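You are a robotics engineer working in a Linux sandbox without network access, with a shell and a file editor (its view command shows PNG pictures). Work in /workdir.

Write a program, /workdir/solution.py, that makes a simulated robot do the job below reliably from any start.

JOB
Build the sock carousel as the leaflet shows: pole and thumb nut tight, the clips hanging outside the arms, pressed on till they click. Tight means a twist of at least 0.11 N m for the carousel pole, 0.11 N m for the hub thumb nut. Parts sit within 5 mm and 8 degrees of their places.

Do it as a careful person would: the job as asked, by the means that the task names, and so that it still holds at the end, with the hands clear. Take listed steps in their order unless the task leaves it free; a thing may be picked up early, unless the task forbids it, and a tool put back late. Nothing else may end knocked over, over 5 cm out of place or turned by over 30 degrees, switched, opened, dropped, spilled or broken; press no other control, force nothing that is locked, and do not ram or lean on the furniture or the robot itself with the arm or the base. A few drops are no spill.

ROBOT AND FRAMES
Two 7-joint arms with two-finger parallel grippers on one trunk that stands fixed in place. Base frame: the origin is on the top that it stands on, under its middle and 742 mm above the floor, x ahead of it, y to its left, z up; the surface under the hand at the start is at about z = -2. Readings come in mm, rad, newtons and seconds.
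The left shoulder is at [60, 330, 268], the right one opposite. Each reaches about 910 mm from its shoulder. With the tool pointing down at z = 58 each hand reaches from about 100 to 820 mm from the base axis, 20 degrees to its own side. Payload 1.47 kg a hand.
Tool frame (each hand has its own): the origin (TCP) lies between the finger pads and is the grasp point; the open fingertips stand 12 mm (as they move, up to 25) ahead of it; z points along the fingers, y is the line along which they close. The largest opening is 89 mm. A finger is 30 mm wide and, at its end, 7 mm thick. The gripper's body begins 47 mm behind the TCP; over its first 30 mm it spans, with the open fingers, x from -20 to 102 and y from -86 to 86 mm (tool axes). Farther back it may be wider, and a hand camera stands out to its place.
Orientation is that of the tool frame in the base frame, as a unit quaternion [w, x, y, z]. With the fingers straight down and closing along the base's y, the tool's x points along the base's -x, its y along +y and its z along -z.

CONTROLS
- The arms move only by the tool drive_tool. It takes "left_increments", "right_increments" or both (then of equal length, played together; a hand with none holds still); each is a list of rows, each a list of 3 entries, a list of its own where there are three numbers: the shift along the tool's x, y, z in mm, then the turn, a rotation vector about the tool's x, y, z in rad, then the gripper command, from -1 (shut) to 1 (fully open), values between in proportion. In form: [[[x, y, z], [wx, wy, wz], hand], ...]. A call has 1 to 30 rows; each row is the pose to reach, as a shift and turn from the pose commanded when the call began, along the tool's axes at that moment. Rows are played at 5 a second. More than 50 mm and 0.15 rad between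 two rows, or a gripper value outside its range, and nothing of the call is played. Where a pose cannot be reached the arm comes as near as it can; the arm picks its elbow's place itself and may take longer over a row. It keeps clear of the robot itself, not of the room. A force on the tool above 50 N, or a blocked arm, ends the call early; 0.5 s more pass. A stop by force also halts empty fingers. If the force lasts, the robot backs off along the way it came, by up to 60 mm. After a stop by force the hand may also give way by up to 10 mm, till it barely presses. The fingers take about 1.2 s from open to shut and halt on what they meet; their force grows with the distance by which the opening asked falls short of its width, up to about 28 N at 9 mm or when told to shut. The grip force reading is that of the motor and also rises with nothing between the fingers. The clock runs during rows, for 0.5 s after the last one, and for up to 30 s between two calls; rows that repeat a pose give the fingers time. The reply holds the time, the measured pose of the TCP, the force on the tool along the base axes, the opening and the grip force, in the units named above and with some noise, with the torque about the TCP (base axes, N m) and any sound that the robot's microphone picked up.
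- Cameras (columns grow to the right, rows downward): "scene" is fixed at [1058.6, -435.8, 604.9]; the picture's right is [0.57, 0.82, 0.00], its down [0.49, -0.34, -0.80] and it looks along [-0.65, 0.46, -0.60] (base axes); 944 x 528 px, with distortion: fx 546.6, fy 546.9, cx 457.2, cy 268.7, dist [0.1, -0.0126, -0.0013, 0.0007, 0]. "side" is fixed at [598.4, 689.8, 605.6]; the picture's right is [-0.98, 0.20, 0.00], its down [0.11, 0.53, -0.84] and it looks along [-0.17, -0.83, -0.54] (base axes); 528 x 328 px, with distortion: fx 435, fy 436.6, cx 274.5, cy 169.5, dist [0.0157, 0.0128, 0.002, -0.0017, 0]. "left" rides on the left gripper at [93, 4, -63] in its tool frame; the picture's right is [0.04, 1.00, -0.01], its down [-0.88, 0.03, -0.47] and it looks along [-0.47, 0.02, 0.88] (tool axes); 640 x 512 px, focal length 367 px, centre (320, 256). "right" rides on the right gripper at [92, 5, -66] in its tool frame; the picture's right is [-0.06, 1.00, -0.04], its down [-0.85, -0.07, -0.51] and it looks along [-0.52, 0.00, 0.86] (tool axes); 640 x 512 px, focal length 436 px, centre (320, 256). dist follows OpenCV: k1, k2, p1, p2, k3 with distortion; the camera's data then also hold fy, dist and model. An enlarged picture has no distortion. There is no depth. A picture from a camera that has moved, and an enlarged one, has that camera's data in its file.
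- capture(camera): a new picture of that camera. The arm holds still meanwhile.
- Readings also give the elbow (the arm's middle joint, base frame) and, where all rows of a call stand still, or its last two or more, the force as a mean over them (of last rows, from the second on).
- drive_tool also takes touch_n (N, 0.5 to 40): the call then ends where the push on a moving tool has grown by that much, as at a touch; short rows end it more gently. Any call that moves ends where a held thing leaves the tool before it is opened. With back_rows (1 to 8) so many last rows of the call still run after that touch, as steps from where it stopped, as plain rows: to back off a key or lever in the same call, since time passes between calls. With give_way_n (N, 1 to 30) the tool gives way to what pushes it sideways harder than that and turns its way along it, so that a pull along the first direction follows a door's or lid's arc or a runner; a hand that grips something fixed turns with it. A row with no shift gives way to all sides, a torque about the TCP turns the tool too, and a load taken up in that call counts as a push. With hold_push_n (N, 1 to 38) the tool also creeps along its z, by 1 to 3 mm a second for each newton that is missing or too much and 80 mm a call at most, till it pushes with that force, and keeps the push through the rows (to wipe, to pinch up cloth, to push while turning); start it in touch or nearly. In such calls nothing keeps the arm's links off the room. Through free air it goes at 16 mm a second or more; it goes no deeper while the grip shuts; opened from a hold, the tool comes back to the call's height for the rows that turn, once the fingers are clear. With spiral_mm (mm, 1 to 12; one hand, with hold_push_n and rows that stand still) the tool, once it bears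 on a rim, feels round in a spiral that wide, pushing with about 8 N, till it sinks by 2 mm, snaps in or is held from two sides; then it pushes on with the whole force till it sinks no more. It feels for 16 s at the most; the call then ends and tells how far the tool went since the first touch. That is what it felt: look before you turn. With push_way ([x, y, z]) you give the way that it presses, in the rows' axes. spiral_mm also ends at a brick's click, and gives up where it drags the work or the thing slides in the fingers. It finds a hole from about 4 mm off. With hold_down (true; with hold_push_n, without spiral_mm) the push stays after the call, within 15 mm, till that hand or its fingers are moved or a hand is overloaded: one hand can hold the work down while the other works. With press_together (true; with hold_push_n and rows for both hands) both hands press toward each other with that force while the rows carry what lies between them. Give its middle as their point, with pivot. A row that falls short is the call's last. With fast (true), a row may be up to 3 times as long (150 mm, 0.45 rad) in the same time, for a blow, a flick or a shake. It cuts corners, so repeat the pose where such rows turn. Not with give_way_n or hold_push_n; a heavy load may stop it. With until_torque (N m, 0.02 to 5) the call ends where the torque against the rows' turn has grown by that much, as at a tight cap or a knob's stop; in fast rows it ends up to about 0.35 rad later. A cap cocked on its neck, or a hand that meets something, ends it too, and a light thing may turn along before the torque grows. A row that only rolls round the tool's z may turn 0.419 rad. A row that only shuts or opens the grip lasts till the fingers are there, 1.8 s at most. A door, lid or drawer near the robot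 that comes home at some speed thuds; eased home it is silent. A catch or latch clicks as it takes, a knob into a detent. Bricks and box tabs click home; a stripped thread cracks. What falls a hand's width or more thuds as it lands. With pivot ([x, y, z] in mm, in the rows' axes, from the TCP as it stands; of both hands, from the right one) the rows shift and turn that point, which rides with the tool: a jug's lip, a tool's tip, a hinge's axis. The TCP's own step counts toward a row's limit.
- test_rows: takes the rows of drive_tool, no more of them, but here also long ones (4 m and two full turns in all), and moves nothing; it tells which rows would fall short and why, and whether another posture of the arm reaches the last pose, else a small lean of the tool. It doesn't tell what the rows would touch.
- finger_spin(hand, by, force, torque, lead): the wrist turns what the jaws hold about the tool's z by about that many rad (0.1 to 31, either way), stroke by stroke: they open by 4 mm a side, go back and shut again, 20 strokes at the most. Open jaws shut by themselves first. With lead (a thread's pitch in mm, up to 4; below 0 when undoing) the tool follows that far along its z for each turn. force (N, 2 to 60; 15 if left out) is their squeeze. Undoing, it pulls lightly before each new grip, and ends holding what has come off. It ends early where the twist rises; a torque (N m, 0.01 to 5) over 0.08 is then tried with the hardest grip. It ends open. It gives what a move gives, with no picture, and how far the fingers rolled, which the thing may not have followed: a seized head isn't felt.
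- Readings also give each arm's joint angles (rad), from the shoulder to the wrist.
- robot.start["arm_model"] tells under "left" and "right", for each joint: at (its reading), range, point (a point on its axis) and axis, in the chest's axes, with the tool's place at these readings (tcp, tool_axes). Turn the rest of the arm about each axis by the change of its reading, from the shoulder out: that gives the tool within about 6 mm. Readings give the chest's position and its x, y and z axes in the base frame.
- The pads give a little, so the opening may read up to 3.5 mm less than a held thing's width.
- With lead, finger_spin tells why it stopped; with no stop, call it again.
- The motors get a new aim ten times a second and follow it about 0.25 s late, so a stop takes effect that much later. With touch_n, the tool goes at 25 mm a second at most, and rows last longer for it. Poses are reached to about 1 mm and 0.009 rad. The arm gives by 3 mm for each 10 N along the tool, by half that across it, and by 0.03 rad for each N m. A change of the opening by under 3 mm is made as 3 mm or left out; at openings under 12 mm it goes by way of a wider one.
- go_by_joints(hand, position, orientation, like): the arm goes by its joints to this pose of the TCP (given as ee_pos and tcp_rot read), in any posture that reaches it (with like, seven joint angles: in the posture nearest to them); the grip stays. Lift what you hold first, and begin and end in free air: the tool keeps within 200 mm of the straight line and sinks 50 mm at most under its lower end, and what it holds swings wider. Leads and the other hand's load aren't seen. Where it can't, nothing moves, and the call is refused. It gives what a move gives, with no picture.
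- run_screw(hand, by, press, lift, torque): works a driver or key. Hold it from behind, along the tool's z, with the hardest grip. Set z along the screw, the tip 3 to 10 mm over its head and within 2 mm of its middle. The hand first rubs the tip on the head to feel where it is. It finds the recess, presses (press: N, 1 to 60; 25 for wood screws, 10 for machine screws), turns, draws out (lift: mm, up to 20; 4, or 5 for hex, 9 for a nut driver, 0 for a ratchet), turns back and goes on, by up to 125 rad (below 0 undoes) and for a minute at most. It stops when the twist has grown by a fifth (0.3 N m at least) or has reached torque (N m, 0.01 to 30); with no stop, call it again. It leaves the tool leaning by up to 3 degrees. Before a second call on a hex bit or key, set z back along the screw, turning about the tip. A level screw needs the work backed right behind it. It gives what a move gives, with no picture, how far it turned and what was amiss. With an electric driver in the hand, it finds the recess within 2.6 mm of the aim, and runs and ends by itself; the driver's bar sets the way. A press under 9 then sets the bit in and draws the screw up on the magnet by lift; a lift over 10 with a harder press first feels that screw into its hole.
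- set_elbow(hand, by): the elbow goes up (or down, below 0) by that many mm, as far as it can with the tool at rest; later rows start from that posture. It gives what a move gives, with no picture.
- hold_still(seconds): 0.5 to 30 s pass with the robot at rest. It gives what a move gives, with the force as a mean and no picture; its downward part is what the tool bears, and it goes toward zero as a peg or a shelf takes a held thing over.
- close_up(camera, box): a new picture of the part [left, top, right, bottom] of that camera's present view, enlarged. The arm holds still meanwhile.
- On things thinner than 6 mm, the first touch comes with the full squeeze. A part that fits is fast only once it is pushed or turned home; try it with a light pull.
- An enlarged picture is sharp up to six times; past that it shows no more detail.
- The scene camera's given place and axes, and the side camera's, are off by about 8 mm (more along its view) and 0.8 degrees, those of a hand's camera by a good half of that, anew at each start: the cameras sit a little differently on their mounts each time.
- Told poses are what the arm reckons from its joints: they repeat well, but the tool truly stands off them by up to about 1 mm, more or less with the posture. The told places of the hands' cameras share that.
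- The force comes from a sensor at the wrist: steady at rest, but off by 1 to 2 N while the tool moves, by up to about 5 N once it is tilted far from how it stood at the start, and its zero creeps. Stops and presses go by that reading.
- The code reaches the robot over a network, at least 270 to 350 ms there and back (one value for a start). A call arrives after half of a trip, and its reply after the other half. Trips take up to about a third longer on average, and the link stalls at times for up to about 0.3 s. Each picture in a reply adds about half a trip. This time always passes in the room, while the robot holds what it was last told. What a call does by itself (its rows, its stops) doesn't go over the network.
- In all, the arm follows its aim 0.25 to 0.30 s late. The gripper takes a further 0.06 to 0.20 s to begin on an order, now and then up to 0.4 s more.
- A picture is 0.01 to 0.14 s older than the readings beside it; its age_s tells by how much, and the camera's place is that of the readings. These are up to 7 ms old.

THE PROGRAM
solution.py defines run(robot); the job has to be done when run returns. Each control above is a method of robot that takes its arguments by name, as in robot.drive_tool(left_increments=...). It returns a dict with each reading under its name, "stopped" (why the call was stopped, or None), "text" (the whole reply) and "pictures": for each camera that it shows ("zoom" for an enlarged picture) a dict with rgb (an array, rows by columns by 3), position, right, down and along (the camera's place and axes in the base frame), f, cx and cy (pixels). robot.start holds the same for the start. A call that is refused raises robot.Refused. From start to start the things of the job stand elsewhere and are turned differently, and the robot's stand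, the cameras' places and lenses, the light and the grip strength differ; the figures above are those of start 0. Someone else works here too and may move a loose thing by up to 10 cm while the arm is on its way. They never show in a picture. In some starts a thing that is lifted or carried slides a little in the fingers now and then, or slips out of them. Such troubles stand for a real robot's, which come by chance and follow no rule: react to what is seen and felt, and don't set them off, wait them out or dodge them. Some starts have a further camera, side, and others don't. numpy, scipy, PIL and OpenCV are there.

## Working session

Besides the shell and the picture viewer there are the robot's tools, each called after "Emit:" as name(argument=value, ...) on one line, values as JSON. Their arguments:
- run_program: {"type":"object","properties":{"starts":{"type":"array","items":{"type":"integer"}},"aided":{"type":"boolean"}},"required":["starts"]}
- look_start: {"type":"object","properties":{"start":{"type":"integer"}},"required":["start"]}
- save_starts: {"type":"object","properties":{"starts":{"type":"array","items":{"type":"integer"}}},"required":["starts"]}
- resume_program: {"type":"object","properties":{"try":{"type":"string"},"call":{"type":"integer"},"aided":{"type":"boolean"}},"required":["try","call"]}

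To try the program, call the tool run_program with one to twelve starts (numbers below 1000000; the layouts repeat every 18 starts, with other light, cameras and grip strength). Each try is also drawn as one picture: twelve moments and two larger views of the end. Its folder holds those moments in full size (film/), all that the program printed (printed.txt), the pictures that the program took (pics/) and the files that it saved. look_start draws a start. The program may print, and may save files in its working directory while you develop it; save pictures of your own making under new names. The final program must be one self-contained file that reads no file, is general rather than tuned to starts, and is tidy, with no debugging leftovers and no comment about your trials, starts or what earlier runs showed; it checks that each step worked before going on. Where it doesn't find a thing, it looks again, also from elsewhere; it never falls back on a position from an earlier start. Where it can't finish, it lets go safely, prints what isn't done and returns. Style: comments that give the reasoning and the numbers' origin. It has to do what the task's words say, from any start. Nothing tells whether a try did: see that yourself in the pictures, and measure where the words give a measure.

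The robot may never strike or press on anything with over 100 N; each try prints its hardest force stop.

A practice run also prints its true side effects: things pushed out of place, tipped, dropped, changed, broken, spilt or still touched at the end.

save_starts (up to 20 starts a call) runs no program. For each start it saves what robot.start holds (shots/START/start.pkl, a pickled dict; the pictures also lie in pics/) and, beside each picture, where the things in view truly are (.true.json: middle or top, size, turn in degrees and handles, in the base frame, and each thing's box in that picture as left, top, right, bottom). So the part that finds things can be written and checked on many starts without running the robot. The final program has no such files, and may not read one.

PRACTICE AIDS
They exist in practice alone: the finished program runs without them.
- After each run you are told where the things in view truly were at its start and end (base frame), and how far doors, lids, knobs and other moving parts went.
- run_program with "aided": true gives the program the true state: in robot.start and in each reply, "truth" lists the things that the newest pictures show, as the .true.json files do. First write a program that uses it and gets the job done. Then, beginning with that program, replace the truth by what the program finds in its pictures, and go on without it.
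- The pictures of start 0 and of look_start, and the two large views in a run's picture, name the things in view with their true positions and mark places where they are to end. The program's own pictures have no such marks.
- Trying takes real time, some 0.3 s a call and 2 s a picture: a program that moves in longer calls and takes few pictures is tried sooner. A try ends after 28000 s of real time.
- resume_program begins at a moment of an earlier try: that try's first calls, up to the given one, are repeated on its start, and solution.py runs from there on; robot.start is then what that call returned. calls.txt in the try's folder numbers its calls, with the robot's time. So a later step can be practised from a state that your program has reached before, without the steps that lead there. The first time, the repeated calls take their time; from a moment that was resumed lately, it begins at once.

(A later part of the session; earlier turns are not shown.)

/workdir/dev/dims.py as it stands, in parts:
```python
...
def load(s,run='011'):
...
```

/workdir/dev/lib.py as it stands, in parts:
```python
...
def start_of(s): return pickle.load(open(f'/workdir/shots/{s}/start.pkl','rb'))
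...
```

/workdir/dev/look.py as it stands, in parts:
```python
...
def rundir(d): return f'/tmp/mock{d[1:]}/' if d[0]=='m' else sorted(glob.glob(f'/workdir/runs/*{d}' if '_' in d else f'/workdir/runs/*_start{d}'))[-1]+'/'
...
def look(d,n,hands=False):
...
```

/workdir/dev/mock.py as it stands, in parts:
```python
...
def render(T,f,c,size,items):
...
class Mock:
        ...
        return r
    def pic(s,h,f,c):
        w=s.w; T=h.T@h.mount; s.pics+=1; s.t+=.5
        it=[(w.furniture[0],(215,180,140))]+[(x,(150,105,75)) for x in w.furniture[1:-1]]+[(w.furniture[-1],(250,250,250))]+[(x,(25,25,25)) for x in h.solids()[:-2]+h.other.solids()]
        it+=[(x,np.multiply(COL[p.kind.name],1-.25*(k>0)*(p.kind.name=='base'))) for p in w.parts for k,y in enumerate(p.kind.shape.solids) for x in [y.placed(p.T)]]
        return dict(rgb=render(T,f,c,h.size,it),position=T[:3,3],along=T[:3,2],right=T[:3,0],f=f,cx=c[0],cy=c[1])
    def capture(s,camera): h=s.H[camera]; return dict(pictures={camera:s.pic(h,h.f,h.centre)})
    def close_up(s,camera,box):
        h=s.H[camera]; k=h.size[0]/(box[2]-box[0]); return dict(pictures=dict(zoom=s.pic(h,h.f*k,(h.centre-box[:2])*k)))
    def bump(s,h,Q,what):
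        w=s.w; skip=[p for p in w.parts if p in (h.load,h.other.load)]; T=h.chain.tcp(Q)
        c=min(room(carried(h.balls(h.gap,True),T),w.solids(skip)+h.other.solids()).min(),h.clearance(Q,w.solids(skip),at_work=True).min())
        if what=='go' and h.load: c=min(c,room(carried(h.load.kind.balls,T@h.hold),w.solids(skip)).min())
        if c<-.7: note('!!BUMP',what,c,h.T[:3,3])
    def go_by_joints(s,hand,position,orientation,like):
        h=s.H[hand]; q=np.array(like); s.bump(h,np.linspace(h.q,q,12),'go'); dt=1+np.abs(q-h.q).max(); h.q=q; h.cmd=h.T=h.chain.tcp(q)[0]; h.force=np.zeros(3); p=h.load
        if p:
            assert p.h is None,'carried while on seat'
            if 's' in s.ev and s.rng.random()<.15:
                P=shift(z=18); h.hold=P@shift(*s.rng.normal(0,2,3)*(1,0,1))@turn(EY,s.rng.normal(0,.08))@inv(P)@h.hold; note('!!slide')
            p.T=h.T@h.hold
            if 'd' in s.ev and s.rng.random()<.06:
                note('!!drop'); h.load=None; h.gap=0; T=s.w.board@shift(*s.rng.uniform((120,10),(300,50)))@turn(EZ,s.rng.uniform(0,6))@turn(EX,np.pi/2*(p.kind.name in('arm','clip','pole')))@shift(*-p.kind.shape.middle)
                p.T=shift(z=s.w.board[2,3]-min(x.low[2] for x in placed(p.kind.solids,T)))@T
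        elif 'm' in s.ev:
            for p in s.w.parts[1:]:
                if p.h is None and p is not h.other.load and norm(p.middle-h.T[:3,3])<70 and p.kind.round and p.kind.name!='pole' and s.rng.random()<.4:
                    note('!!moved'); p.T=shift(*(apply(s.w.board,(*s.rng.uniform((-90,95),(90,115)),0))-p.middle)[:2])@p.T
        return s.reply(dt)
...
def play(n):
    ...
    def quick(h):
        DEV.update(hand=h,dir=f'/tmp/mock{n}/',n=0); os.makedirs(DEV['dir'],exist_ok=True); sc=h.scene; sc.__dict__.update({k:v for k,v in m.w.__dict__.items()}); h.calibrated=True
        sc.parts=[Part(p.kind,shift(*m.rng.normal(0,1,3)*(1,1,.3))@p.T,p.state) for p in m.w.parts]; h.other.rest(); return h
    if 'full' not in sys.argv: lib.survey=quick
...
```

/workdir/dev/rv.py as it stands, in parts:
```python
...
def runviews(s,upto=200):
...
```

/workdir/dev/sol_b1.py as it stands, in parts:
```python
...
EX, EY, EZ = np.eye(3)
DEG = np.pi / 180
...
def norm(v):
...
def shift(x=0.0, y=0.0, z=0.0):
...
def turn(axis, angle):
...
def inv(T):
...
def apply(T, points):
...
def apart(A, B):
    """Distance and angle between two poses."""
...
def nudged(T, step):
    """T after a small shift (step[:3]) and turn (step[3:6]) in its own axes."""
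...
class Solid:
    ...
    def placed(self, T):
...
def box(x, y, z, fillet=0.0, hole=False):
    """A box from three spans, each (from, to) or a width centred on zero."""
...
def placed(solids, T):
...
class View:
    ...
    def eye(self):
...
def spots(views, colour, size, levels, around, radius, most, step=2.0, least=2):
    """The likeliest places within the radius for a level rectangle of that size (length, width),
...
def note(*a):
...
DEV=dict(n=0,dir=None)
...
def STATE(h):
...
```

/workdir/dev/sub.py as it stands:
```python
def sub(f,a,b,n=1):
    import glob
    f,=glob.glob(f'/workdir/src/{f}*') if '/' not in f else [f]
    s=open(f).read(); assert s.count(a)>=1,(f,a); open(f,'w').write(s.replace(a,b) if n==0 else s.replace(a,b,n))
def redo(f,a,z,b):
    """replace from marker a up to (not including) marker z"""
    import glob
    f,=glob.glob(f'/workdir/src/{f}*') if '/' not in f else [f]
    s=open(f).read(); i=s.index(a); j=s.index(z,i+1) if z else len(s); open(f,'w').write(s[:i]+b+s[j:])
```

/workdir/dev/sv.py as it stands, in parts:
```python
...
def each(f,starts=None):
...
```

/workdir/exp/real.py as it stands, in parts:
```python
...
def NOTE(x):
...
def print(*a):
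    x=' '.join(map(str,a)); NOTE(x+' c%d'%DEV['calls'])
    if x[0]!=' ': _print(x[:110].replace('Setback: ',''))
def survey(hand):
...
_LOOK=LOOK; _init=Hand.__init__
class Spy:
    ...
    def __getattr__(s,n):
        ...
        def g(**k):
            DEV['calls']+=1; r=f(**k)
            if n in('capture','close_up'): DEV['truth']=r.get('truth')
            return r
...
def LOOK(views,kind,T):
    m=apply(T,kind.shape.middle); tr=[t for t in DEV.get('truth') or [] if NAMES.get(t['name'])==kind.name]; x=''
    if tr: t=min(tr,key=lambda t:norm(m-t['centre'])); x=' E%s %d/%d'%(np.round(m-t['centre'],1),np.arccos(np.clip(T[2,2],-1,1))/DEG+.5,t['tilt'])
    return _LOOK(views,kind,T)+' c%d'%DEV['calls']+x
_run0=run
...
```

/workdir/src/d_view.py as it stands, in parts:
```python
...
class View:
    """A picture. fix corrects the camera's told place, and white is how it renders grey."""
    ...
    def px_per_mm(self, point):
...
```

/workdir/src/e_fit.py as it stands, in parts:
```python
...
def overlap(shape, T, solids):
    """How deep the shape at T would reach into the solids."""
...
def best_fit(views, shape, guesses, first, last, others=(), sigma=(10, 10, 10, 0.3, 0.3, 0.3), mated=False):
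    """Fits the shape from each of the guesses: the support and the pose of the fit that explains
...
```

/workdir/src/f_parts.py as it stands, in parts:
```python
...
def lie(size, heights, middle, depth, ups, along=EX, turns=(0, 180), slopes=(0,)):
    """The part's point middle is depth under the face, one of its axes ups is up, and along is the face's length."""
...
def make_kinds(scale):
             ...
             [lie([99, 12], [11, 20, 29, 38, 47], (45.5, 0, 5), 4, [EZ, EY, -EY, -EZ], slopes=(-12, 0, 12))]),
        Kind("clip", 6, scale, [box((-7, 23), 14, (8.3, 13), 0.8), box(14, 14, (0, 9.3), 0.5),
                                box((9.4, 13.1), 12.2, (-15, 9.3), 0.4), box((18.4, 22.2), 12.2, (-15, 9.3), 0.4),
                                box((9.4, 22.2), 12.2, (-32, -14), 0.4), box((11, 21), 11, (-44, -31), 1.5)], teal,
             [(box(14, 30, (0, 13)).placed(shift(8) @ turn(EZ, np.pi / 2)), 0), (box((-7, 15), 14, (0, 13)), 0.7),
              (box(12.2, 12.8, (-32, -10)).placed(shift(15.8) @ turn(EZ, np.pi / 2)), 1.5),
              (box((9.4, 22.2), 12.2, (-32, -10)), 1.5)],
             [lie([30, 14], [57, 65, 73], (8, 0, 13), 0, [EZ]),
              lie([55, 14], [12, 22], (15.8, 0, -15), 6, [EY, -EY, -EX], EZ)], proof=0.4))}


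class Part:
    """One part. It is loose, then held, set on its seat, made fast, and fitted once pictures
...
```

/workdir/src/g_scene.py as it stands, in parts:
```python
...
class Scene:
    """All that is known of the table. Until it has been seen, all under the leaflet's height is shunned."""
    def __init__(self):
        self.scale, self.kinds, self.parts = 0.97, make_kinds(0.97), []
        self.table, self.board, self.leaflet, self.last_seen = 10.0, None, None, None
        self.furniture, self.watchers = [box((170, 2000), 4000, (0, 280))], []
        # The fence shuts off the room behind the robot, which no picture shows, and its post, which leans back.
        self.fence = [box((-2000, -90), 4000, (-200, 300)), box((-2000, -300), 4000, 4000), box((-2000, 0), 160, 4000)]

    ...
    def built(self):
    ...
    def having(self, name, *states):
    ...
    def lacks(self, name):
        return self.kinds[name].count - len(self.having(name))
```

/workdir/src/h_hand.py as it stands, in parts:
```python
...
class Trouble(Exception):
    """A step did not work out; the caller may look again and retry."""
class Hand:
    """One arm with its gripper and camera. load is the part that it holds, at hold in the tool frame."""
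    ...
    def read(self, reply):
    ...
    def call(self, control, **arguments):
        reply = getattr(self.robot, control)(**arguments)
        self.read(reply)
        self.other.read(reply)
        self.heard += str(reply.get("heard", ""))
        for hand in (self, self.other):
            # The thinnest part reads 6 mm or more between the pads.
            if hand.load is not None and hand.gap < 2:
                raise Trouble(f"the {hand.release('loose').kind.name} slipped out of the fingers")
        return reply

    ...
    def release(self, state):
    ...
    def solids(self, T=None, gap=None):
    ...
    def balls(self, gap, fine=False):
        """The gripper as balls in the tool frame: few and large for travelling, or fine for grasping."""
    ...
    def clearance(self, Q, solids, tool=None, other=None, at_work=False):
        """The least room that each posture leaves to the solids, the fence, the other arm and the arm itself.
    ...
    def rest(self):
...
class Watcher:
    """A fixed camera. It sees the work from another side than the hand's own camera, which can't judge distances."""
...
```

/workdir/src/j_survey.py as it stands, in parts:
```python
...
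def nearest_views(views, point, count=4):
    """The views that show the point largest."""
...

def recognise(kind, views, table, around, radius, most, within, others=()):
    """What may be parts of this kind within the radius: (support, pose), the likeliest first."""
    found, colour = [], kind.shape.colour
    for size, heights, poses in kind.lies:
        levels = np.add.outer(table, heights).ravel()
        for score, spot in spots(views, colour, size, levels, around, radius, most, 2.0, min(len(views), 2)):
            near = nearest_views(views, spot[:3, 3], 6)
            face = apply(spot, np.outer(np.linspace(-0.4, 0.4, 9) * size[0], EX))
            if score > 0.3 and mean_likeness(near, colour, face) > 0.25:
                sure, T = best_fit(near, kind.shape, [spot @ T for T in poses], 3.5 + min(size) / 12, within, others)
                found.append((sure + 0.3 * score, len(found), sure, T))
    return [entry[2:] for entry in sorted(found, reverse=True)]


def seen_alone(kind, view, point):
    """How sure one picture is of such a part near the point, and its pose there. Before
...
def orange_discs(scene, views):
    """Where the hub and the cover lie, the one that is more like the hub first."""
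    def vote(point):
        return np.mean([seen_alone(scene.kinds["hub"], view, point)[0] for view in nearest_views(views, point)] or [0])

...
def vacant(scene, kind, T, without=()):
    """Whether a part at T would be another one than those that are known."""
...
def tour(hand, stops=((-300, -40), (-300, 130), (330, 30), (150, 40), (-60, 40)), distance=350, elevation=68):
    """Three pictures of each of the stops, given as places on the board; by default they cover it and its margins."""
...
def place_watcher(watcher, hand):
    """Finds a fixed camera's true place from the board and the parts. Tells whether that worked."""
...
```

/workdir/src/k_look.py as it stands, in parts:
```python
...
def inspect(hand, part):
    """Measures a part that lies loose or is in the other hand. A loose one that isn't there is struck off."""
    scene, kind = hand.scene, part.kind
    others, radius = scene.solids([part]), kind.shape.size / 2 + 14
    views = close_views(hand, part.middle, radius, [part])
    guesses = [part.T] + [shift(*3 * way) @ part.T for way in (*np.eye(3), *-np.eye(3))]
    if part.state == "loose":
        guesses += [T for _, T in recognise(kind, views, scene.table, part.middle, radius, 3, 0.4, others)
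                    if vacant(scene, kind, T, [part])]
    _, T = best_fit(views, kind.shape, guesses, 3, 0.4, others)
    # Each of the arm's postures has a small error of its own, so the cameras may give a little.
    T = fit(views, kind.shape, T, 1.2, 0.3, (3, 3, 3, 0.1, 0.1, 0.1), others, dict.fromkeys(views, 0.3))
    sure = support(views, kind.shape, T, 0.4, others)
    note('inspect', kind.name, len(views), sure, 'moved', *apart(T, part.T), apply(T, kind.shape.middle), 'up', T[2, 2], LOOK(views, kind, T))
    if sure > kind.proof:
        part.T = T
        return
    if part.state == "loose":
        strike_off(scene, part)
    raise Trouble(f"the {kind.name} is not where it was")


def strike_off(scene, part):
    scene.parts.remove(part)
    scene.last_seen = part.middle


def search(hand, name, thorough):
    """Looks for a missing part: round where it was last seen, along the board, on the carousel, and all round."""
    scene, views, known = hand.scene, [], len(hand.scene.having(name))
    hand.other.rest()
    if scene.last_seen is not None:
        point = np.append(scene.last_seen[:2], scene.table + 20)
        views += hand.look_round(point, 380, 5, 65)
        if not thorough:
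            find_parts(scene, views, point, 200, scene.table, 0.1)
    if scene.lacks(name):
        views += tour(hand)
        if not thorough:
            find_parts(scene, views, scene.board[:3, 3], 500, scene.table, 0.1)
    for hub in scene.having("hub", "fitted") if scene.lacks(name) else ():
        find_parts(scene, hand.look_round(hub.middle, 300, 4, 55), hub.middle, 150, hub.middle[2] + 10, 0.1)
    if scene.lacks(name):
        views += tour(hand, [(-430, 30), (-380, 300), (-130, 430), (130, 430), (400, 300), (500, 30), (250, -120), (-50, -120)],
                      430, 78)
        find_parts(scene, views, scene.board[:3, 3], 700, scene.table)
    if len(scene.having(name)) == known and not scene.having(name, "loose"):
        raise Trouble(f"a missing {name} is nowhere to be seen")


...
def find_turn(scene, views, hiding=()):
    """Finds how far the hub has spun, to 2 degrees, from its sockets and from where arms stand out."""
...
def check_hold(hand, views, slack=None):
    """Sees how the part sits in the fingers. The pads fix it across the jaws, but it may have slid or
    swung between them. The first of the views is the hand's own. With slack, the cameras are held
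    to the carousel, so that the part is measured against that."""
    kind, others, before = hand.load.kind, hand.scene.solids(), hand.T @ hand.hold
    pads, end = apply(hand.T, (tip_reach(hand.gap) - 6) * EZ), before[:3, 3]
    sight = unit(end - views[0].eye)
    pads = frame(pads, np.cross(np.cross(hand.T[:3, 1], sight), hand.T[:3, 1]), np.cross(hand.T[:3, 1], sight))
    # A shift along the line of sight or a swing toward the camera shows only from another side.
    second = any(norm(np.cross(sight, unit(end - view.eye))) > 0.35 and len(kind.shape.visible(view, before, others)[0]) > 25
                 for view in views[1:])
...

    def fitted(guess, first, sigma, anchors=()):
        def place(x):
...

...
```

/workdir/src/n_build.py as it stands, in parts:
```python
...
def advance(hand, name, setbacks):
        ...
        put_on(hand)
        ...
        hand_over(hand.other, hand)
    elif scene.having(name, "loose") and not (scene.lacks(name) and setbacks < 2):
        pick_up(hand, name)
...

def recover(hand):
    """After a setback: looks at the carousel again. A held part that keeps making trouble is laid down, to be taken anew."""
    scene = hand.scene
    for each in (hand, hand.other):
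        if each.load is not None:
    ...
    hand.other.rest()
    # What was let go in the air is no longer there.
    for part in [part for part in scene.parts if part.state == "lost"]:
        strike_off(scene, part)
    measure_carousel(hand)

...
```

```bash
cd /workdir && cat > /tmp/e3.py <<'E'
from sub import *
redo('k_look','def strike_off(','def search(','')
sub('k_look','strike_off(scene, part)','scene.strike_off(part)',0)
sub('g_scene','''        return self.kinds[name].count - len(self.having(name))
''','''        return self.kinds[name].count - len(self.having(name))

    def strike_off(self, part):
        self.parts.remove(part)
        self.last_seen, self.sought = part.middle, None
''')
sub('g_scene','''        self.table, self.board, self.leaflet, self.last_seen = 10.0, None, None, None
''','''        self.table, self.board, self.leaflet = 10.0, None, None
        self.last_seen, self.sought = None, None
''')
sub('h_hand','''                raise Trouble(f"the {hand.release('loose').kind.name} slipped out of the fingers")''','''                part = hand.release("loose")
                self.scene.strike_off(part)
                raise Trouble(f"the {part.kind.name} slipped out of the fingers")''')
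sub('k_look','''    if len(scene.having(name)) == known and not''','''    scene.sought = name
    if len(scene.having(name)) == known and not''')
sub('n_build','''not (scene.lacks(name) and setbacks < 2):''','''(scene.sought == name or not scene.lacks(name)):''')
sub('n_build','''    # What was let go in the air is no longer there.
    for part in [part for part in scene.parts if part.state == "lost"]:
        strike_off(scene, part)
''','')
sub('n_build','''to be taken anew."""
    scene = hand.scene
''','''to be taken anew."""
''')
M='/workdir/dev/mock.py'
sub(M,'''    def pic(s,h,f,c):
        w=s.w; T=h.T@h.mount; s.pics+=1; s.t+=.5''','''    def pic(s,h,f,c,v=None):
        w=s.w; T=told=h.T@h.mount; s.pics+=1; s.t+=.5
        if v: told=v.told; T=nudged(told,np.random.default_rng(int(v.f)).normal(0,[6,6,10,.012,.012,.012]))''')
sub(M,'h.solids()[:-2]+h.other','h.solids()[:None if v else -2]+h.other')
sub(M,'rgb=render(T,f,c,h.size,it),position=T[:3,3],along=T[:3,2],right=T[:3,0]','rgb=render(T,f,c,(v or h).size,it),position=told[:3,3],along=told[:3,2],right=told[:3,0]')
sub(M,'''        h=s.H[camera]; k=h.size[0]/(box[2]-box[0]); return dict(pictures=dict(zoom=s.pic(h,h.f*k,(h.centre-box[:2])*k)))''','''        v=None if camera in s.H else View(s.start['pictures'][camera]); h=v or s.H[camera]
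        k=h.size[0]/(box[2]-box[0]); return dict(pictures=dict(zoom=s.pic(s.H['left'] if v else h,h.f*k,(h.centre-box[:2])*k,v)))''')
sub(M,'''h.other.rest(); return h''','''h.other.rest(); h.rest()
        sc.watchers=[w for w in (Watcher(m,k) for k in ('scene','side')) if w.whole.px_per_mm(sc.board[:3,3])>.33 and place_watcher(w,h)]; return h''')
sub(M,"sc.__dict__.update({k:v for k,v in m.w.__dict__.items()})","sc.__dict__.update({k:v for k,v in m.w.__dict__.items()}); sc.fence=sc.fence+[box((-2000, -650), (-600, 250), (-200, 330)).placed(sc.board)]")
sub(M,"""        elif 'm' in s.ev:""","""            if 't' in s.ev and p.kind.name=='arm' and s.rng.random()<.25:
                hub=s.w.having('hub')[0]; a=s.rng.choice([8,-20,60,-62,130]); S=shift(*hub.middle)@turn(EZ,a*DEG)@shift(*-hub.middle); note('!!turn',a)
                for x in s.w.built():
                    if x.kind.name in('hub','arm'): x.T=S@x.T
        elif 'm' in s.ev:""")
E
./py /tmp/e3.py; cat > dev/t_watch.py <<'E'
# calibration of the fixed cameras on the start pictures (undistorted, with the arms where they stood)
from rv import *
def f(s):
    V,p,T,sc,R,L=look(str(s),1,True); d=rundir(str(s)); out=[]
    class Rob:
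        start=dict(pictures={})
        def close_up(camera,box):
            p=dict(Rob.start['pictures'][camera]); K=np.array([[p['f'],0,p['cx']],[0,p['fy'],p['cy']],[0,0,1]]); K2=K.copy(); K2[1,1]=p['f']
            p['rgb']=cv2.undistort(p['rgb'],K,np.array(p['dist'],float),None,K2); return dict(pictures=dict(zoom=p))
    for n in('scene','side'):
        p=json.load(open(d+f'pics/000_{n}.json')); p['rgb']=cv2.imread(d+f'pics/000_{n}.png')[...,::-1].copy(); Rob.start['pictures'][n]=p
        if p.get('model','radial')!='radial' or 'fy' not in p: note(p.get('model')); continue
        for h in (R,L): h.read(start_of(s%18))
        w=Watcher(Rob,n)
        if w.whole.px_per_mm(sc.board[:3,3])>.33: place_watcher(w,R)
each(f)
E
time ./py dev/t_watch.py 54 55 56 59 64 65 67 69 70 71
```

```text
54 watcher scene 0.65 2466 [5.4 -2.0 9.3] 0.71  | watcher side 0.65 2207 [-0.8 0.8 6.0] 0.07 
55 watcher scene 0.66 2362 [-3.8 3.2 -2.0] 0.98 
56 watcher scene 0.66 2359 [-6.8 4.1 3.2] 0.21  | watcher side 0.61 2267 [5.1 4.3 3.3] 0.41 
59 watcher scene 0.61 2367 [11.9 3.6 8.7] 0.25  | watcher side 0.63 2429 [-6.4 -0.4 8.5] 0.41 
64 watcher scene 0.68 2307 [12.3 -5.6 -7.2] 0.33  | watcher side 0.54 2488 [1.6 0.9 -1.8] 0.66 
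65 watcher scene 0.66 2314 [-2.3 -2.5 4.6] 0.84 
67 watcher scene 0.66 2169 [-1.4 3.6 3.7] 0.88  | watcher side 0.57 1715 [-13.1 10.1 -4.3] 0.53 
69 watcher scene 0.67 2399 [-7.1 12.0 -1.6] 1.08 
70 watcher scene 0.68 2378 [-1.9 5.9 0.7] 0.14 
71 watcher scene 0.65 2308 [-11.6 -7.7 -0.9] 0.81 
real	0m30.898s
user	0m53.681s
sys	0m3.698s
```

```bash
cd /workdir && cat > dev/t_turn.py <<'E'
from rv import *
import lib
def f(s):
    out=[]
    for l in open(rundir(str(s))+'log.txt'):
        if l.startswith('put arm'): k=0
        if l.startswith('seize'): k=-9
        if l.startswith('  hold arm'): k+=1
        if l.startswith('  seat arm') or l.startswith('  hold arm') and k>=1:
            n=l.split('#')[1].split()[0]; V,p,T,sc=look(str(s),n); o=[]; N=lib.NOTE; lib.NOTE=o.append; t=time.time()
            find_turn(sc,V,[] if 'seat' in l else placed(p.kind.solids,T)); lib.NOTE=N; a,b=o[0].split()[1:]
            out.append(('S' if 'seat' in l else 'h')+'%s:%.0f(%.0f)'%(n,float(a),float(b)))
    note(*out,'%.1fs'%(time.time()-t))
each(f)
E
time ./py dev/t_turn.py 64 69 70 71 56 65; cat > /tmp/t3.py <<'E'
from rv import *
def f(s):
    V=[v for v in runviews(s,120) if not v.zoom][:22]; sc=Scene(); tr={t['name']:np.array(t['centre']) for t in true_things(s%18)}
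    sc.board=shift(*np.mean(list(tr.values()),0))
    for p in orange_discs(sc,V): note('hub' if norm((p-tr['arm hub'])[:2])<30 else 'cover' if norm((p-tr['hub cover'])[:2])<30 else p,[seen_alone(sc.kinds['hub'],v,p)[0] for v in nearest_views(V,p)])
each(f)
E
time ./py /tmp/t3.py 57 61 54 55 56 59 64 65 67 69 70 71
```

```text
64 h17:0(6) h18:0(2) h19:0(4) h20:0(3) S21:0(47) h24:0(28) h25:0(36) S26:0(43) h29:0(26) h30:0(16) S31:0(114) h34:0(6) h35:0(2) h38:-20(25) h39:-20(23) h40:-22(30) h43:0(40) h44:0(35) S45:0(90) h48:0(9) h49:0(9) S50:2(33) h56:10(26) h57:10(20) h58:16(22) h61:0(2) h62:0(0) S63:118(42) h66:-58(3) h67:-60(2) 0.3s
69 h14:0(1) h15:0(1) S16:0(38) h19:0(5) h20:0(22) S21:2(9) h24:0(11) h25:0(11) S26:0(42) h29:0(9) h30:0(15) S31:0(11) h34:0(11) h35:0(11) S36:0(83) h39:0(9) h40:0(11) h41:-4(11) h44:60(11) h45:60(2) h46:58(10) h47:58(6) h50:0(10) h51:0(6) S52:0(6) 1.1s
70 h15:-4(4) h16:-6(4) S17:2(49) h20:6(8) h21:6(3) S22:0(66) h25:0(18) h26:0(8) S27:0(9) h30:-2(7) h31:-4(7) S32:0(88) h35:0(9) h36:-2(7) h37:0(8) S38:0(92) h41:0(10) h42:0(8) h43:0(9) h44:0(7) S45:0(6) 1.0s
71 h14:0(6) h15:0(2) S16:0(19) h19:0(6) h20:0(2) S21:0(46) h24:0(14) h25:0(16) S26:0(55) h29:0(12) h30:0(17) S31:0(11) h34:0(11) h35:0(11) S36:0(47) h39:0(14) h40:0(12) h41:0(14) S42:2(5) 1.1s
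56 h14:0(2) h15:2(5) h16:0(1) S17:2(21) h20:0(18) h21:0(7) S22:0(11) h25:0(11) h26:0(11) S27:2(85) h30:-2(3) h31:0(14) S32:0(63) h35:0(3) h36:2(1) S37:0(47) h41:0(6) h42:-2(11) h43:-4(7) S44:0(6) 1.1s
65 h14:0(6) h15:0(5) S16:2(38) h19:0(3) h20:0(6) S21:0(11) h24:0(11) h25:0(11) h26:-2(9) h27:-6(3) S28:0(52) h31:4(4) h32:0(6) h33:0(1) S34:0(18) h37:0(8) h38:0(5) S39:0(45) 1.2s
57 hub (0.77 0.82 0.93 0.91) | cover (0.78 0.62 0.66 0.58)
61 hub (0.82 0.93 0.94 0.90) | cover (0.74 0.72 0.61 0.58)
54 hub (0.92 0.90 0.96 0.94) | cover (0.73 0.60 0.62 0.61)
55 hub (0.83 0.81 0.93 0.94) | cover (0.66 0.70 0.66 0.62)
56 hub (0.81 0.87 0.95 0.92) | cover (0.72 0 0.66 0.62)
59 hub (0.82 0.93 0.86 0.87) | cover (0.75 0.71 0.71 0.76)
64 hub (0.63 0.81 0.28 0.86) | cover (0.76 0.63 0.57 0.57)
65 hub (0.90 0.70 0.95 0.94) | cover (0.69 0.73 0.70 0.64)
67 hub (0.93 0.95 0.95 0.65) | cover (0.77 0.69 0.65 0.64)
69 hub (0.90 0.91 0.94 0.95) | cover (0.79 0.74 0.67 0.59)
70 hub (0.79 0.70 0.75 0.78) | cover (0.73 0.62 0.64 0.57)
71 hub (0.59 0.86 0.85 0.87) | cover (0.82 0.63 0.72 0.68)
real	5m6.375s
user	9m4.641s
sys	0m41.912s

real	1m15.667s
user	2m18.511s
sys	0m3.869s
```

```bash
cd /workdir && sed -i 's/return np.mean(\[seen_alone(scene.kinds\["hub"\]/return np.median([seen_alone(scene.kinds["hub"]/' src/j_survey.py && time timeout 580 ./py dev/mock.py 36 41 +t; grep -v "^    \." dev/mock41.txt | head -60 | cut -c1-160
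```

```text
36 !!turn -62 | !!turn 8 | !!turn 130 | !!turn 130 | sim 1478 s, cpu 220 s, 270 pics, 719 calls, H []
41 !!turn -62 | seize arm left cost | !!turn -62 | !!turn 60 | !!BUMP drive -0.82 [499.9 -17.9 390.4] | !!BUMP drive -9.22 [500.2 -17.6 390.2] | !!BUMP drive -0.86 [499.6 40.2 363.2] | !!turn -20 | seize arm left cost | !!BUMP drive -9.09 [275.5 65.0 470.5] | !!BUMP drive -1.08 [464.4 5.4 419.8] | !!BUMP drive -9.12 [464.4 5.6 419.9] | !!turn -62 | sim 1525 s, cpu 250 s, 276 pics, 752 calls, H []
watcher scene 0.68 2276 [-6.4 -4.9 1.2] 1.14 #1
watcher side 0.66 2160 [6.6 4.9 -5.6] 1.43 #2
  refit [1.2 -0.3 0.2] [0.0 0.0 0.0] (0.90 0.89 0.87)
  refit [0.0 -0.0 0.0] [0.0 0.0 0.0] (0.90)
  watcher [-0.5 0.4 -0.2] 0.90 #3
  refit [-0.0 -0.0 -0.0] [0.0 0.0 0.0] (0.87)
  watcher [0.6 0.0 0.0] 0.87 #4
inspect pole 3 0.93 moved 1.08 0.02 [731.0 -244.0 24.0] up -0.00 #5
seize pole right cost 1.26 grasp [18.4 0.0 63.4] [-1.0 0.0 -0.3] [-0.3 0.0 1.0] w 16.7 tool z [-0.3 -0.0 -1.0]
  still there 0.82 55 [-0.0 -0.0 -0.0]
  shut [-0.2 0.2 0.1] gap 15.8 [0.0 0.0 0.0]
  hold pole 1 0 0.81 8 [0.1 -0.1 0.1] 0.01 slid 0.82 8 [0.7 -0.1 -0.2] 0.02
  held 0.81 [0.1 -0.1 0.1] 0.01 #6
put pole 0.42 tool z [-0.4 0.9 -0.3] q [-0.6 0.9 0.3 1.5 0.6 1.8 -2.5]
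  refit [-0.0 0.0 0.0] [0.0 0.0 0.0] (0.56 0.89 0.86)
  hold pole 3 0 0.86 9 [-0.0 0.0 -0.0] 0.02 slid 0.86 9 [-0.2 0.0 0.0] 0.02
  held 0.85 [-0.0 0.0 -0.1] 0.02 #7
  refit [-0.0 0.0 0.0] [0.0 0.0 0.0] (0.72 0.89 0.89)
  hold pole 3 0 0.85 9 [0.0 -0.0 0.0] 0.01 slid 0.85 9 [0.2 0.0 -0.1] 0.02
  held 0.85 [-0.0 -0.0 -0.0] 0.01 #8
  try (0 0) H 3.28 of 13.1 [0.0 0.0 3.1] at [0.3 -0.1]
  on pole H 3.28 [0.0 0.0 3.1] 
  seat pole set 0.92 H 3.43 aside 0.05 angle 0.03 #9
  spin None None [-0.1 0.2 -3.5] -0.92
  spin twist None [-0.1 0.4 -3.6] -0.92
    twist 0.02 0.04 0.06 0.08 0.10 0.13 0.15 0.17 0.19 0.21 0.23 [0.0 0.0 7.8]
  seat pole fast 0.93 H -0.06 aside 0.00 angle 0.03 #10
  refit [0.0 0.0 -0.1] [0.0 0.0 0.0] (0.86 0.84 0.87)
  refit [0.0 0.0 0.0] [0.0 0.0 0.0] (0.65)
  watcher [-0.3 -0.3 -0.1] 0.65 #11
  refit [-0.0 0.0 -0.0] [0.0 0.0 0.0] (0.83)
  watcher [0.1 -0.0 0.2] 0.83 #12
== done pole 161 s
inspect hub 3 0.92 moved 1.47 0.00 [402.0 -331.0 16.9] up 1.00 #13
seize hub right cost 1.10 grasp [-0.0 0.0 27.7] [0.0 0.0 -1.0] [-1.0 0.0 -0.0] w 52.0 tool z [0.0 0.0 -1.0]
  still there 0.92 191 [0.0 0.0 0.0]
  shut [0.0 0.2 0.4] gap 51.0 [0.0 0.0 0.0]
  hold hub 1 0 0.52 95 [-0.1 -0.1 -0.0] 0.04 slid 0.52 95 [-0.1 -0.1 -0.0] 0.11
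  held 0.52 [-0.1 -0.1 -0.0] 0.04 #14
put hub 0.20 tool z [0.0 -0.0 -1.0] q [-0.0 -0.0 -0.0 2.1 -0.0 1.1 -1.2]
  refit [0.0 0.0 -0.0] [0.0 0.0 0.0] (0.82 0.64 0.81)
  hold hub 3 1 0.58 180 [0.0 0.0 -0.1] 0.09 slid 0.58 179 [0.1 0.0 -0.1] 0.09
  held 0.57 [0.1 0.0 -0.1] 0.10 #15
  refit [-0.0 0.0 -0.0] [0.0 0.0 0.0] (0.85 0.58 0.81)
  hold hub 3 1 0.57 182 [-0.0 0.0 0.0] 0.07 slid 0.57 182 [-0.0 0.0 0.0] 0.07
  held 0.57 [-0.0 0.0 0.0] 0.03 #16
  try (0 0) H -0.05 of 49.7 [0.0 0.0 0.8] at [0.0 -0.1]
  on hub H -0.05 [0.0 0.0 0.8] 
  refit [-0.0 0.0 0.1] [0.0 0.0 0.0] (0.84 0.85 0.85)
  seat hub fast 0.97 H -0.17 aside 0.01 angle 0.05 #17
  refit [-0.0 -0.0 -0.1] [0.0 -0.0 -0.0] (0.90 0.91 0.91)
  refit [-0.0 0.0 -0.0] [-0.0 -0.0 -0.0] (0.90)
  watcher [0.5 -0.4 0.3] 0.90 #18
  refit [0.0 0.0 -0.0] [-0.0 0.0 -0.0] (0.92)
  watcher [-0.5 -0.2 0.3] 0.92 #19
== done hub 241 s
inspect arm 3 0.84 moved 1.02 0.00 [280.0 -182.9 20.3] up 0.98 #20
seize arm right cost 1.10 grasp [15.7 0.0 27.1] [0.0 0.0 -1.0] [-1.0 0.0 -0.0] w 11.2 tool z [-0.2 0.0 -1.0]
  still there 0.87 81 [0.1 -0.1 -0.3]
  shut [-0.3 0.5 0.0] gap 10.3 [0.0 0.0 0.0]
real	4m19.247s
user	7m49.136s
sys	0m4.152s
```

```bash
cd /workdir && cat > /tmp/e4.py <<'E'
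from sub import *
sub('k_look','others)[0]) > 25','others)[0]) > 14')
sub('/workdir/dev/mock.py','h.clearance(Q,w.solids(skip),at_work=True)','h.clearance(Q,w.solids(skip),other=h.other.chain.balls(h.other.q),at_work=True)')
R='/workdir/exp/real.py'
sub(R,"""            DEV['calls']+=1; r=f(**k)
""","""            try: r=f(**k)
            except s.r.Refused as e:
                NOTE('  REFUSED %s %s'%(n,str(e)[:150])); raise
            DEV['calls']+=1
""")
sub(R,"""    if x[0]!=' ': _print""","""    if x.startswith('Setback') and 'hand' in DEV:
        import pickle; pickle.dump(([],'base',np.eye(4),STATE(DEV['hand'])),open('lookc%d.pkl'%DEV['calls'],'wb'))
    if x[0]!=' ': _print""")
sub(R,"""    return _LOOK(""","""    x+=''.join(' yaw%d'%t['yaw'] for t in DEV.get('truth') or [] if t['name']=='arm hub' and kind.name in('arm','clip','nut'))
    return _LOOK(""")
E
./py /tmp/e4.py; (timeout 1700 ./py dev/mock.py 38 43 46 47 +sdm > /tmp/mock_out.txt 2>&1 &) ; sleep 575; tail -n 2 dev/mock{38,43,46,47}.txt | cut -c1-150
```

```text
==> dev/mock38.txt <==
Setback: a missing clip is nowhere to be seen.
Not finished: a missing clip is nowhere to be seen. Not fitted: 1 x clip

==> dev/mock43.txt <==
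Setback: the hub is not where it was.
Not finished: the hub is not where it was. Not fitted: 1 x hub, 6 x arm, 1 x cover, 1 x nut, 6 x clip

==> dev/mock46.txt <==
Setback: a missing cover is nowhere to be seen.
Not finished: a missing cover is nowhere to be seen. Not fitted: 1 x cover, 1 x nut, 6 x clip

==> dev/mock47.txt <==
  still there 0.85 114 [0.1 -0.0 -0.1]
  shut [0.1 0.1 0.1] gap 20.6 [0.0 0.0 0.0]
```

```bash
cd /workdir && for i in $(seq 56); do if [ -s /tmp/mock_out.txt ]; then break; fi; sleep 10; done; cat /tmp/mock_out.txt
```

```text
38 !!slide | !!slide | !!slide | !!moved | the nut has been moved. | the nut is not where it was. | !!slide | !!drop | the clip slipped out of the fingers. | !!slide | seize clip left cos | !!slide | seize clip left cos | !!drop | the clip slipped out of the fingers. | a missing clip is nowhere to be seen. | a missing clip is nowhere to be seen. | a missing clip is nowhere to be seen. | a missing clip is nowhere to be seen. | a missing clip is nowhere to be seen. | a missing clip is nowhere to be seen. | a missing clip is nowhere to be seen. | a missing clip is nowhere to be seen. | Not finished: a missing clip is nowhere  | sim 3103 s, cpu 423 s, 660 pics, 1241 calls, H ['clip']
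43 !!moved | the hub has been moved. | the hub is not where it was. | !!drop | the hub slipped out of the fingers. | !!moved | the hub has been moved. | the hub is not where it was. | !!moved | the hub has been moved. | the hub is not where it was. | !!moved | the hub has been moved. | the hub is not where it was. | Not finished: the hub is not where it wa | sim 830 s, cpu 94 s, 236 pics, 286 calls, H ['hub', 'cover', 'nut', 'arm', 'arm', 'arm', 'arm', 'arm', 'arm', 'clip', 'clip', 'clip', 'clip', 'clip', 'clip']
46 !!slide | seize arm left cost | !!slide | !!drop | the arm slipped out of the fingers. | seize arm left cost | !!moved | the cover has been moved. | the cover is not where it was. | !!drop | the cover slipped out of the fingers. | a missing cover is nowhere to be seen. | a missing cover is nowhere to be seen. | a missing cover is nowhere to be seen. | a missing cover is nowhere to be seen. | a missing cover is nowhere to be seen. | a missing cover is nowhere to be seen. | Not finished: a missing cover is nowhere | sim 1980 s, cpu 237 s, 466 pics, 799 calls, H ['cover', 'nut', 'clip', 'clip', 'clip', 'clip', 'clip', 'clip']
47 !!moved | the hub has been moved. | the hub is not where it was. | !!moved | the hub has been moved. | the hub is not where it was. | !!slide | !!slide | !!slide | !!slide | seize arm left cost | !!drop | the arm slipped out of the fingers. | seize arm left cost | !!drop | the arm slipped out of the fingers. | seize arm left cost | !!drop | the cover slipped out of the fingers. | !!moved | the nut has been moved. | the nut is not where it was. | a missing nut is nowhere to be seen. | a missing nut is nowhere to be seen. | a missing nut is nowhere to be seen. | a missing nut is nowhere to be seen. | a missing nut is nowhere to be seen. |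 a missing nut is nowhere to be seen. | a missing nut is nowhere to be seen. | Not finished: a missing nut is nowhere t | sim 2829 s, cpu 496 s, 681 pics, 1117 calls, H ['nut', 'clip', 'clip', 'clip', 'clip', 'clip', 'clip']
```

```bash
cd /workdir && for s in 38 46 47; do grep -v "^    \.\|refit\|watcher\|swing\|  hold" dev/mock$s.txt | grep -B9 -A1 -m1 "nowhere" | cut -c1-140; echo; done; cat > dev/t_search.py <<'E'
from mock import *
def f(n):
    m=Mock(n); sc=Scene(); R,L=Hand(m,'right',sc),Hand(m,'left',sc); R.other,L.other=L,R
    sc.__dict__.update(m.w.__dict__); R.calibrated=True; L.rest(); w=m.w
    for name in ('cover','nut','clip'):
        p=w.having(name)[0]
        for _ in range(50):
            T=w.board@shift(*m.rng.uniform((-90,10),(300,115)))@turn(EZ,m.rng.uniform(0,6))@turn(EX,np.pi/2*(p.kind.name in('arm','clip','pole')))@shift(*-p.kind.shape.middle)
            p.T=shift(z=w.board[2,3]-min(x.low[2] for x in placed(p.kind.solids,T)))@T
            if overlap(p.kind.shape,p.T,w.solids([p]))<.5: break
        sc.parts=[Part(x.kind,x.T,x.state) for x in w.parts if x is not p]
        V=tour(R); r=recognise(p.kind,V,sc.table,sc.board[:3,3],500,2*p.kind.count+3,.5,sc.solids())
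        note(name,apply(inv(w.board),p.middle),len(nearest_views(V,p.middle,20)),[(s,norm(apply(T,p.kind.shape.middle)-p.middle),overlap(p.kind.shape,T,sc.solids())) for s,T in r if vacant(sc,p.kind,T)][:3])
each(f)
E
time ./py dev/t_search.py 38 46 47 43
```

```text
  shut [-0.1 0.4 -0.3] gap 11.6 [0.0 0.0 0.0]
inspect clip 3 0.81 moved 0.53 0.01 [313.8 5.9 412.0] up 0.79 #102
seize clip right cost 2.56 grasp [7.7 -12.7 28.2] [0.0 0.5 -0.9] [-0.0 0.9 0.5] w 29.1 tool z [0.3 0.8 -0.5]
  still there 0.83 86 [-0.0 0.1 -0.0]
  shut [-0.1 -0.0 -0.6] gap 28.3 [0.0 0.0 0.0]
  held 0.70 [0.3 -0.0 0.3] 0.02 #103
put clip 0.56 tool z [0.5 -0.1 -0.9] q [-0.3 -0.4 -0.0 2.5 0.0 0.5 -0.1]
!!drop
Setback: the clip slipped out of the fingers.
Setback: a missing clip is nowhere to be seen.
Setback: a missing clip is nowhere to be seen.

inspect cover 3 0.88 moved 0.80 0.06 [397.3 -121.3 9.2] up 1.00 #74
seize cover right cost 2.09 grasp [-2.7 0.0 32.4] [-0.4 0.0 -0.9] [-0.9 0.0 0.4] w 21.0 tool z [0.2 -0.3 -0.9]
  still there 0.79 95 [-0.1 0.0 -0.2]
  shut [-0.3 -0.2 -0.5] gap 20.1 [0.0 0.0 0.0]
  held 0.83 [0.4 -0.1 0.5] 0.01 #75
put cover 0.28 tool z [-0.0 0.4 -0.9] q [0.1 -0.3 -0.0 2.3 0.4 1.1 -1.7]
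!!drop
Setback: the cover slipped out of the fingers.
  turn 0.00 6.14
Setback: a missing cover is nowhere to be seen.
  turn 0.00 6.14

inspect nut 3 0.87 moved 0.83 0.06 [781.0 -224.0 6.1] up -1.00 #83
seize nut right cost 3.10 grasp [0.8 0.0 -15.9] [-0.5 0.0 0.9] [-0.9 0.0 -0.5] w 29.2 tool z [0.1 0.5 -0.9]
!!moved
  still there 0.01 99 [-0.0 0.1 -0.0]
Setback: the nut has been moved.
  turn 0.00 6.14
inspect nut 3 0.03 moved 4.72 0.01 [785.0 -221.6 5.0] up -1.00 #85
Setback: the nut is not where it was.
  turn 0.00 6.14
Setback: a missing nut is nowhere to be seen.
  turn 0.00 6.14

38 cover [99.5 36.2 5.2] 7 ((0.84 0.10 0.28)) | nut [-4.9 97.4 7.3] 8 ((0.97 0.40 0.47) (0.20 4.25 4.75) (0.19 4.41 4.75)) | clip [179.3 46.1 6.2] 7 ((0.21 6.90 4.80) (0.30 26.1 0.08) (0.26 126.0 2.97))
46 cover [263.2 18.1 5.2] 8 ((0.88 0.14 0.26) (0.41 393.2 4.55)) | nut [220.0 15.8 7.1] 9 ((0.96 0.39 0.82) (0.20 4.44 4.44) (0.17 5.10 4.77)) | clip [158.9 60.3 6.6] 10 ((0.78 0.18 0.07) (0.12 21.7 4.76) (0.10 109.8 7.22))
47 cover [199.3 89.1 5.5] 8 ((0.86 0.16 0.05) (0.21 371.4 4.43)) | nut [-49.5 111.5 7.5] 7 ((0.97 0.16 0.10) (0.19 4.45 4.69) (0.19 157.7 5.20)) | clip [-11.9 100.1 7.0] 8 ((0.84 0.07 0) (0.28 31.6 0.03) (0.10 229.9 7.76))
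43 cover [203.2 37.7 5.5] 9 ((0.86 0.34 0.27) (0.20 344.8 4.06)) | nut [85.9 110.3 7.3] 9 ((0.96 0.76 0.93) (0.27 3.60 4.78) (0.21 3.77 4.59)) | clip [-88.4 42.4 6.7] 10 ((0.20 11.5 4.76) (0.09 20.8 4.81) (0.09 246.0 7.45))
real	1m11.921s
user	2m13.626s
sys	0m4.345s
```

```bash
cd /workdir && cat > dev/t_search.py <<'E'
from mock import *
def f(n):
    m=Mock(n); sc=Scene(); R,L=Hand(m,'right',sc),Hand(m,'left',sc); R.other,L.other=L,R
    sc.__dict__.update(m.w.__dict__); R.calibrated=True; L.rest(); w=m.w; C=w.having('clip')
    for k,p in enumerate(C):
        for _ in range(150):
            T=w.board@shift(*m.rng.uniform((-190,-90),(330,135)))@turn(EZ,m.rng.uniform(0,6))@[turn(EX,np.pi/2),turn(EX,-np.pi/2),turn(EY,np.pi/2),turn(EY,-np.pi/2-.38),turn(EX,np.pi/2),turn(EX,-np.pi/2)][k]@shift(*-p.kind.shape.middle)
            p.T=shift(z=w.board[2,3]-apply(T,p.kind.shape.core)[:,2].min()+.5)@T
            if min(overlap(p.kind.shape,shift(x,y)@p.T,w.solids([p])) for x,y in [(0,0)])<.7: break
    sc.parts=[Part(x.kind,x.T,x.state) for x in w.parts if x not in C]
    V=tour(R); t=time.time(); r=recognise(p.kind,V,sc.table,sc.board[:3,3],500,2*p.kind.count+3,.5,sc.solids()); note('%.0fs'%(time.time()-t))
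    size,hs,_=p.kind.lies[1]; S=spots(V,teal,size,sc.table+hs,sc.board[:3,3],500,15)
    for p in C:
        s,T=min(r,key=lambda x:norm(apply(x[1],p.kind.shape.middle)-p.middle)); sc_,sp=min(S,key=lambda x:norm(x[1][:3,3]-p.middle))
        note(s,'%.0f/%.0f'%(apart(T,p.T)[0],apart(T,p.T)[1]/DEG),'spot',sc_,apply(inv(p.T),sp[:3,3]))
each(f)
E
time ./py dev/t_search.py 38 46 47 43
```

```text
38 9s | 0.82 0/1 spot 0.74 [15.8 4.9 -15.6] | 0.80 0/0 spot 0.76 [16.6 -4.8 -15.0] | 0.07 23/86 spot 0.85 [20.0 -0.3 -14.3] | 0.17 22/118 spot 0.66 [-0.5 0.3 -4.4] | 0.78 0/0 spot 0.78 [15.8 4.9 -16.6] | 0.78 0/1 spot 0.54 [15.7 -4.8 -14.3]
46 9s | 0.85 0/1 spot 0.77 [14.8 4.7 -14.5] | 0.80 0/1 spot 0.74 [15.7 -4.7 -14.3] | 0.74 0/0 spot 0.67 [10.2 -0.8 -13.4] | 0.16 12/180 spot 0.52 [-2.0 -8.2 -8.1] | 0.78 0/1 spot 0.80 [15.8 4.7 -14.9] | 0.81 0/1 spot 0.75 [15.7 -4.7 -14.7]
47 10s | 0.86 0/1 spot 0.73 [15.1 4.9 -14.2] | 0.81 0/1 spot 0.77 [17.0 -4.9 -15.4] | 0.30 4/0 spot 0.84 [20.2 0.1 -13.5] | 0.23 12/179 spot 0.48 [-2.5 6.3 -9.4] | 0.81 0/1 spot 0.77 [16.8 4.8 -15.6] | 0.84 0/0 spot 0.69 [15.9 -4.8 -15.6]
43 9s | 0.22 11/3 spot 0.75 [16.1 -4.8 -16.2] | 0.83 0/0 spot 0.75 [15.8 -4.8 -15.7] | 0.09 22/98 spot 0.80 [20.0 1.2 -14.0] | 0.27 13/179 spot 0.43 [-2.6 -5.3 -9.6] | 0.82 0/1 spot 0.75 [15.6 4.8 -14.7] | 0.80 0/1 spot 0.75 [16.0 -4.8 -14.9]
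real	0m52.295s
user	1m37.245s
sys	0m4.381s
```

```bash
cd /workdir && cat > /tmp/e5.py <<'E'
from sub import *
sub('j_survey','''                sure, T = best_fit(near, kind.shape, [spot @ T for T in poses], 3.5 + min(size) / 12, within, others)
''','''                guesses = [unburied(kind.shape, spot @ T, others) for T in poses]
                sure, T = best_fit(near, kind.shape, guesses, 3.5 + min(size) / 12, within, others)
                if score > 0.55 and sure < kind.proof + 0.1:
                    # A fit that reaches far may be drawn to a neighbour's edges.
                    sure, T = max((sure, T), best_fit(near, kind.shape, guesses, 2, within, others), key=lambda result: result[0])
''')
sub('j_survey','''def recognise(''','''def unburied(shape, T, solids):
    """The pose T, raised by up to 12 mm if that frees the shape from the solids: a spot's level is no surer."""
    return next((shift(z=z) @ T for z in (0, 4, 8, 12) if overlap(shape, shift(z=z) @ T, solids) < 3), T)


def recognise(''')
sub('f_parts','''[EY, -EY, -EX], EZ)], proof=0.4))}''','''[EY, -EY, -EX], EZ),
              lie([53, 14], [22, 32], (22, 0, -15), 0, [EX], EZ, slopes=(-22, 22))], proof=0.4))}''')
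E
./py /tmp/e5.py; time ./py dev/t_search.py 38 46 47 43 | sed 's/spot [^|]*//g'; cat dev/t_parts.py
```

```text
38 17s | 0.82 0/1 | 0.80 0/0 | 0.74 0/0 | 0.82 0/0 | 0.78 0/0 | 0.78 0/1 
46 15s | 0.85 0/1 | 0.80 0/1 | 0.74 0/0 | 0.83 0/0 | 0.78 0/1 | 0.81 0/1 
47 17s | 0.86 0/1 | 0.81 0/1 | 0.80 0/1 | 0.83 0/0 | 0.81 0/1 | 0.84 0/0 
43 15s | 0.79 0/1 | 0.83 0/0 | 0.78 0/0 | 0.80 0/0 | 0.82 0/1 | 0.80 0/1 
from sv import *
import lib
def f(s):
    tr,sc,V=data(s); sc.kinds=make_kinds(sc.scale); out=lib.NOTE; L=[]; lib.NOTE=L.append
    sc.furniture=placed([x.scaled(sc.scale) for x in board_solids()],sc.board)
    t=time.time(); find_parts(sc,V,sc.board[:3,3],500); lib.NOTE=out
    note(len(sc.parts),'%ds'%(time.time()-t),[min([float(l.split()[2]) for l in L if n in l]+[1.]) for n in sc.kinds])
    for x in tr:
        P=sc.having(NAMES[x['name']])
        p=min(P,key=lambda p:norm(p.middle-x['centre'])) if P else None
        if p is None or norm(p.middle-x['centre'])>2.5: note('MISS',x['name'],x['centre'],p and p.middle); continue
        tilt=np.arccos(p.T[2,2])/DEG; dy=wrap(azimuth(p.T[:3,0])-x['yaw']*DEG)/DEG
        if p.kind.name=='pole': dy=wrap(azimuth(p.T[:3,2])+np.pi/2-x['yaw']*DEG)/DEG
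        if abs(tilt-x['tilt'])>5 or (abs(dy)>4 and p.kind.name in('arm','clip','pole')): note('ROT',x['name'],x['centre'],x['tilt'],tilt,dy)
    pickle.dump([(p.kind.name,p.T) for p in sc.parts],open(f'dev/parts{s}.pkl','wb'))
each(f)
real	1m5.688s
user	2m3.629s
sys	0m3.807s
```

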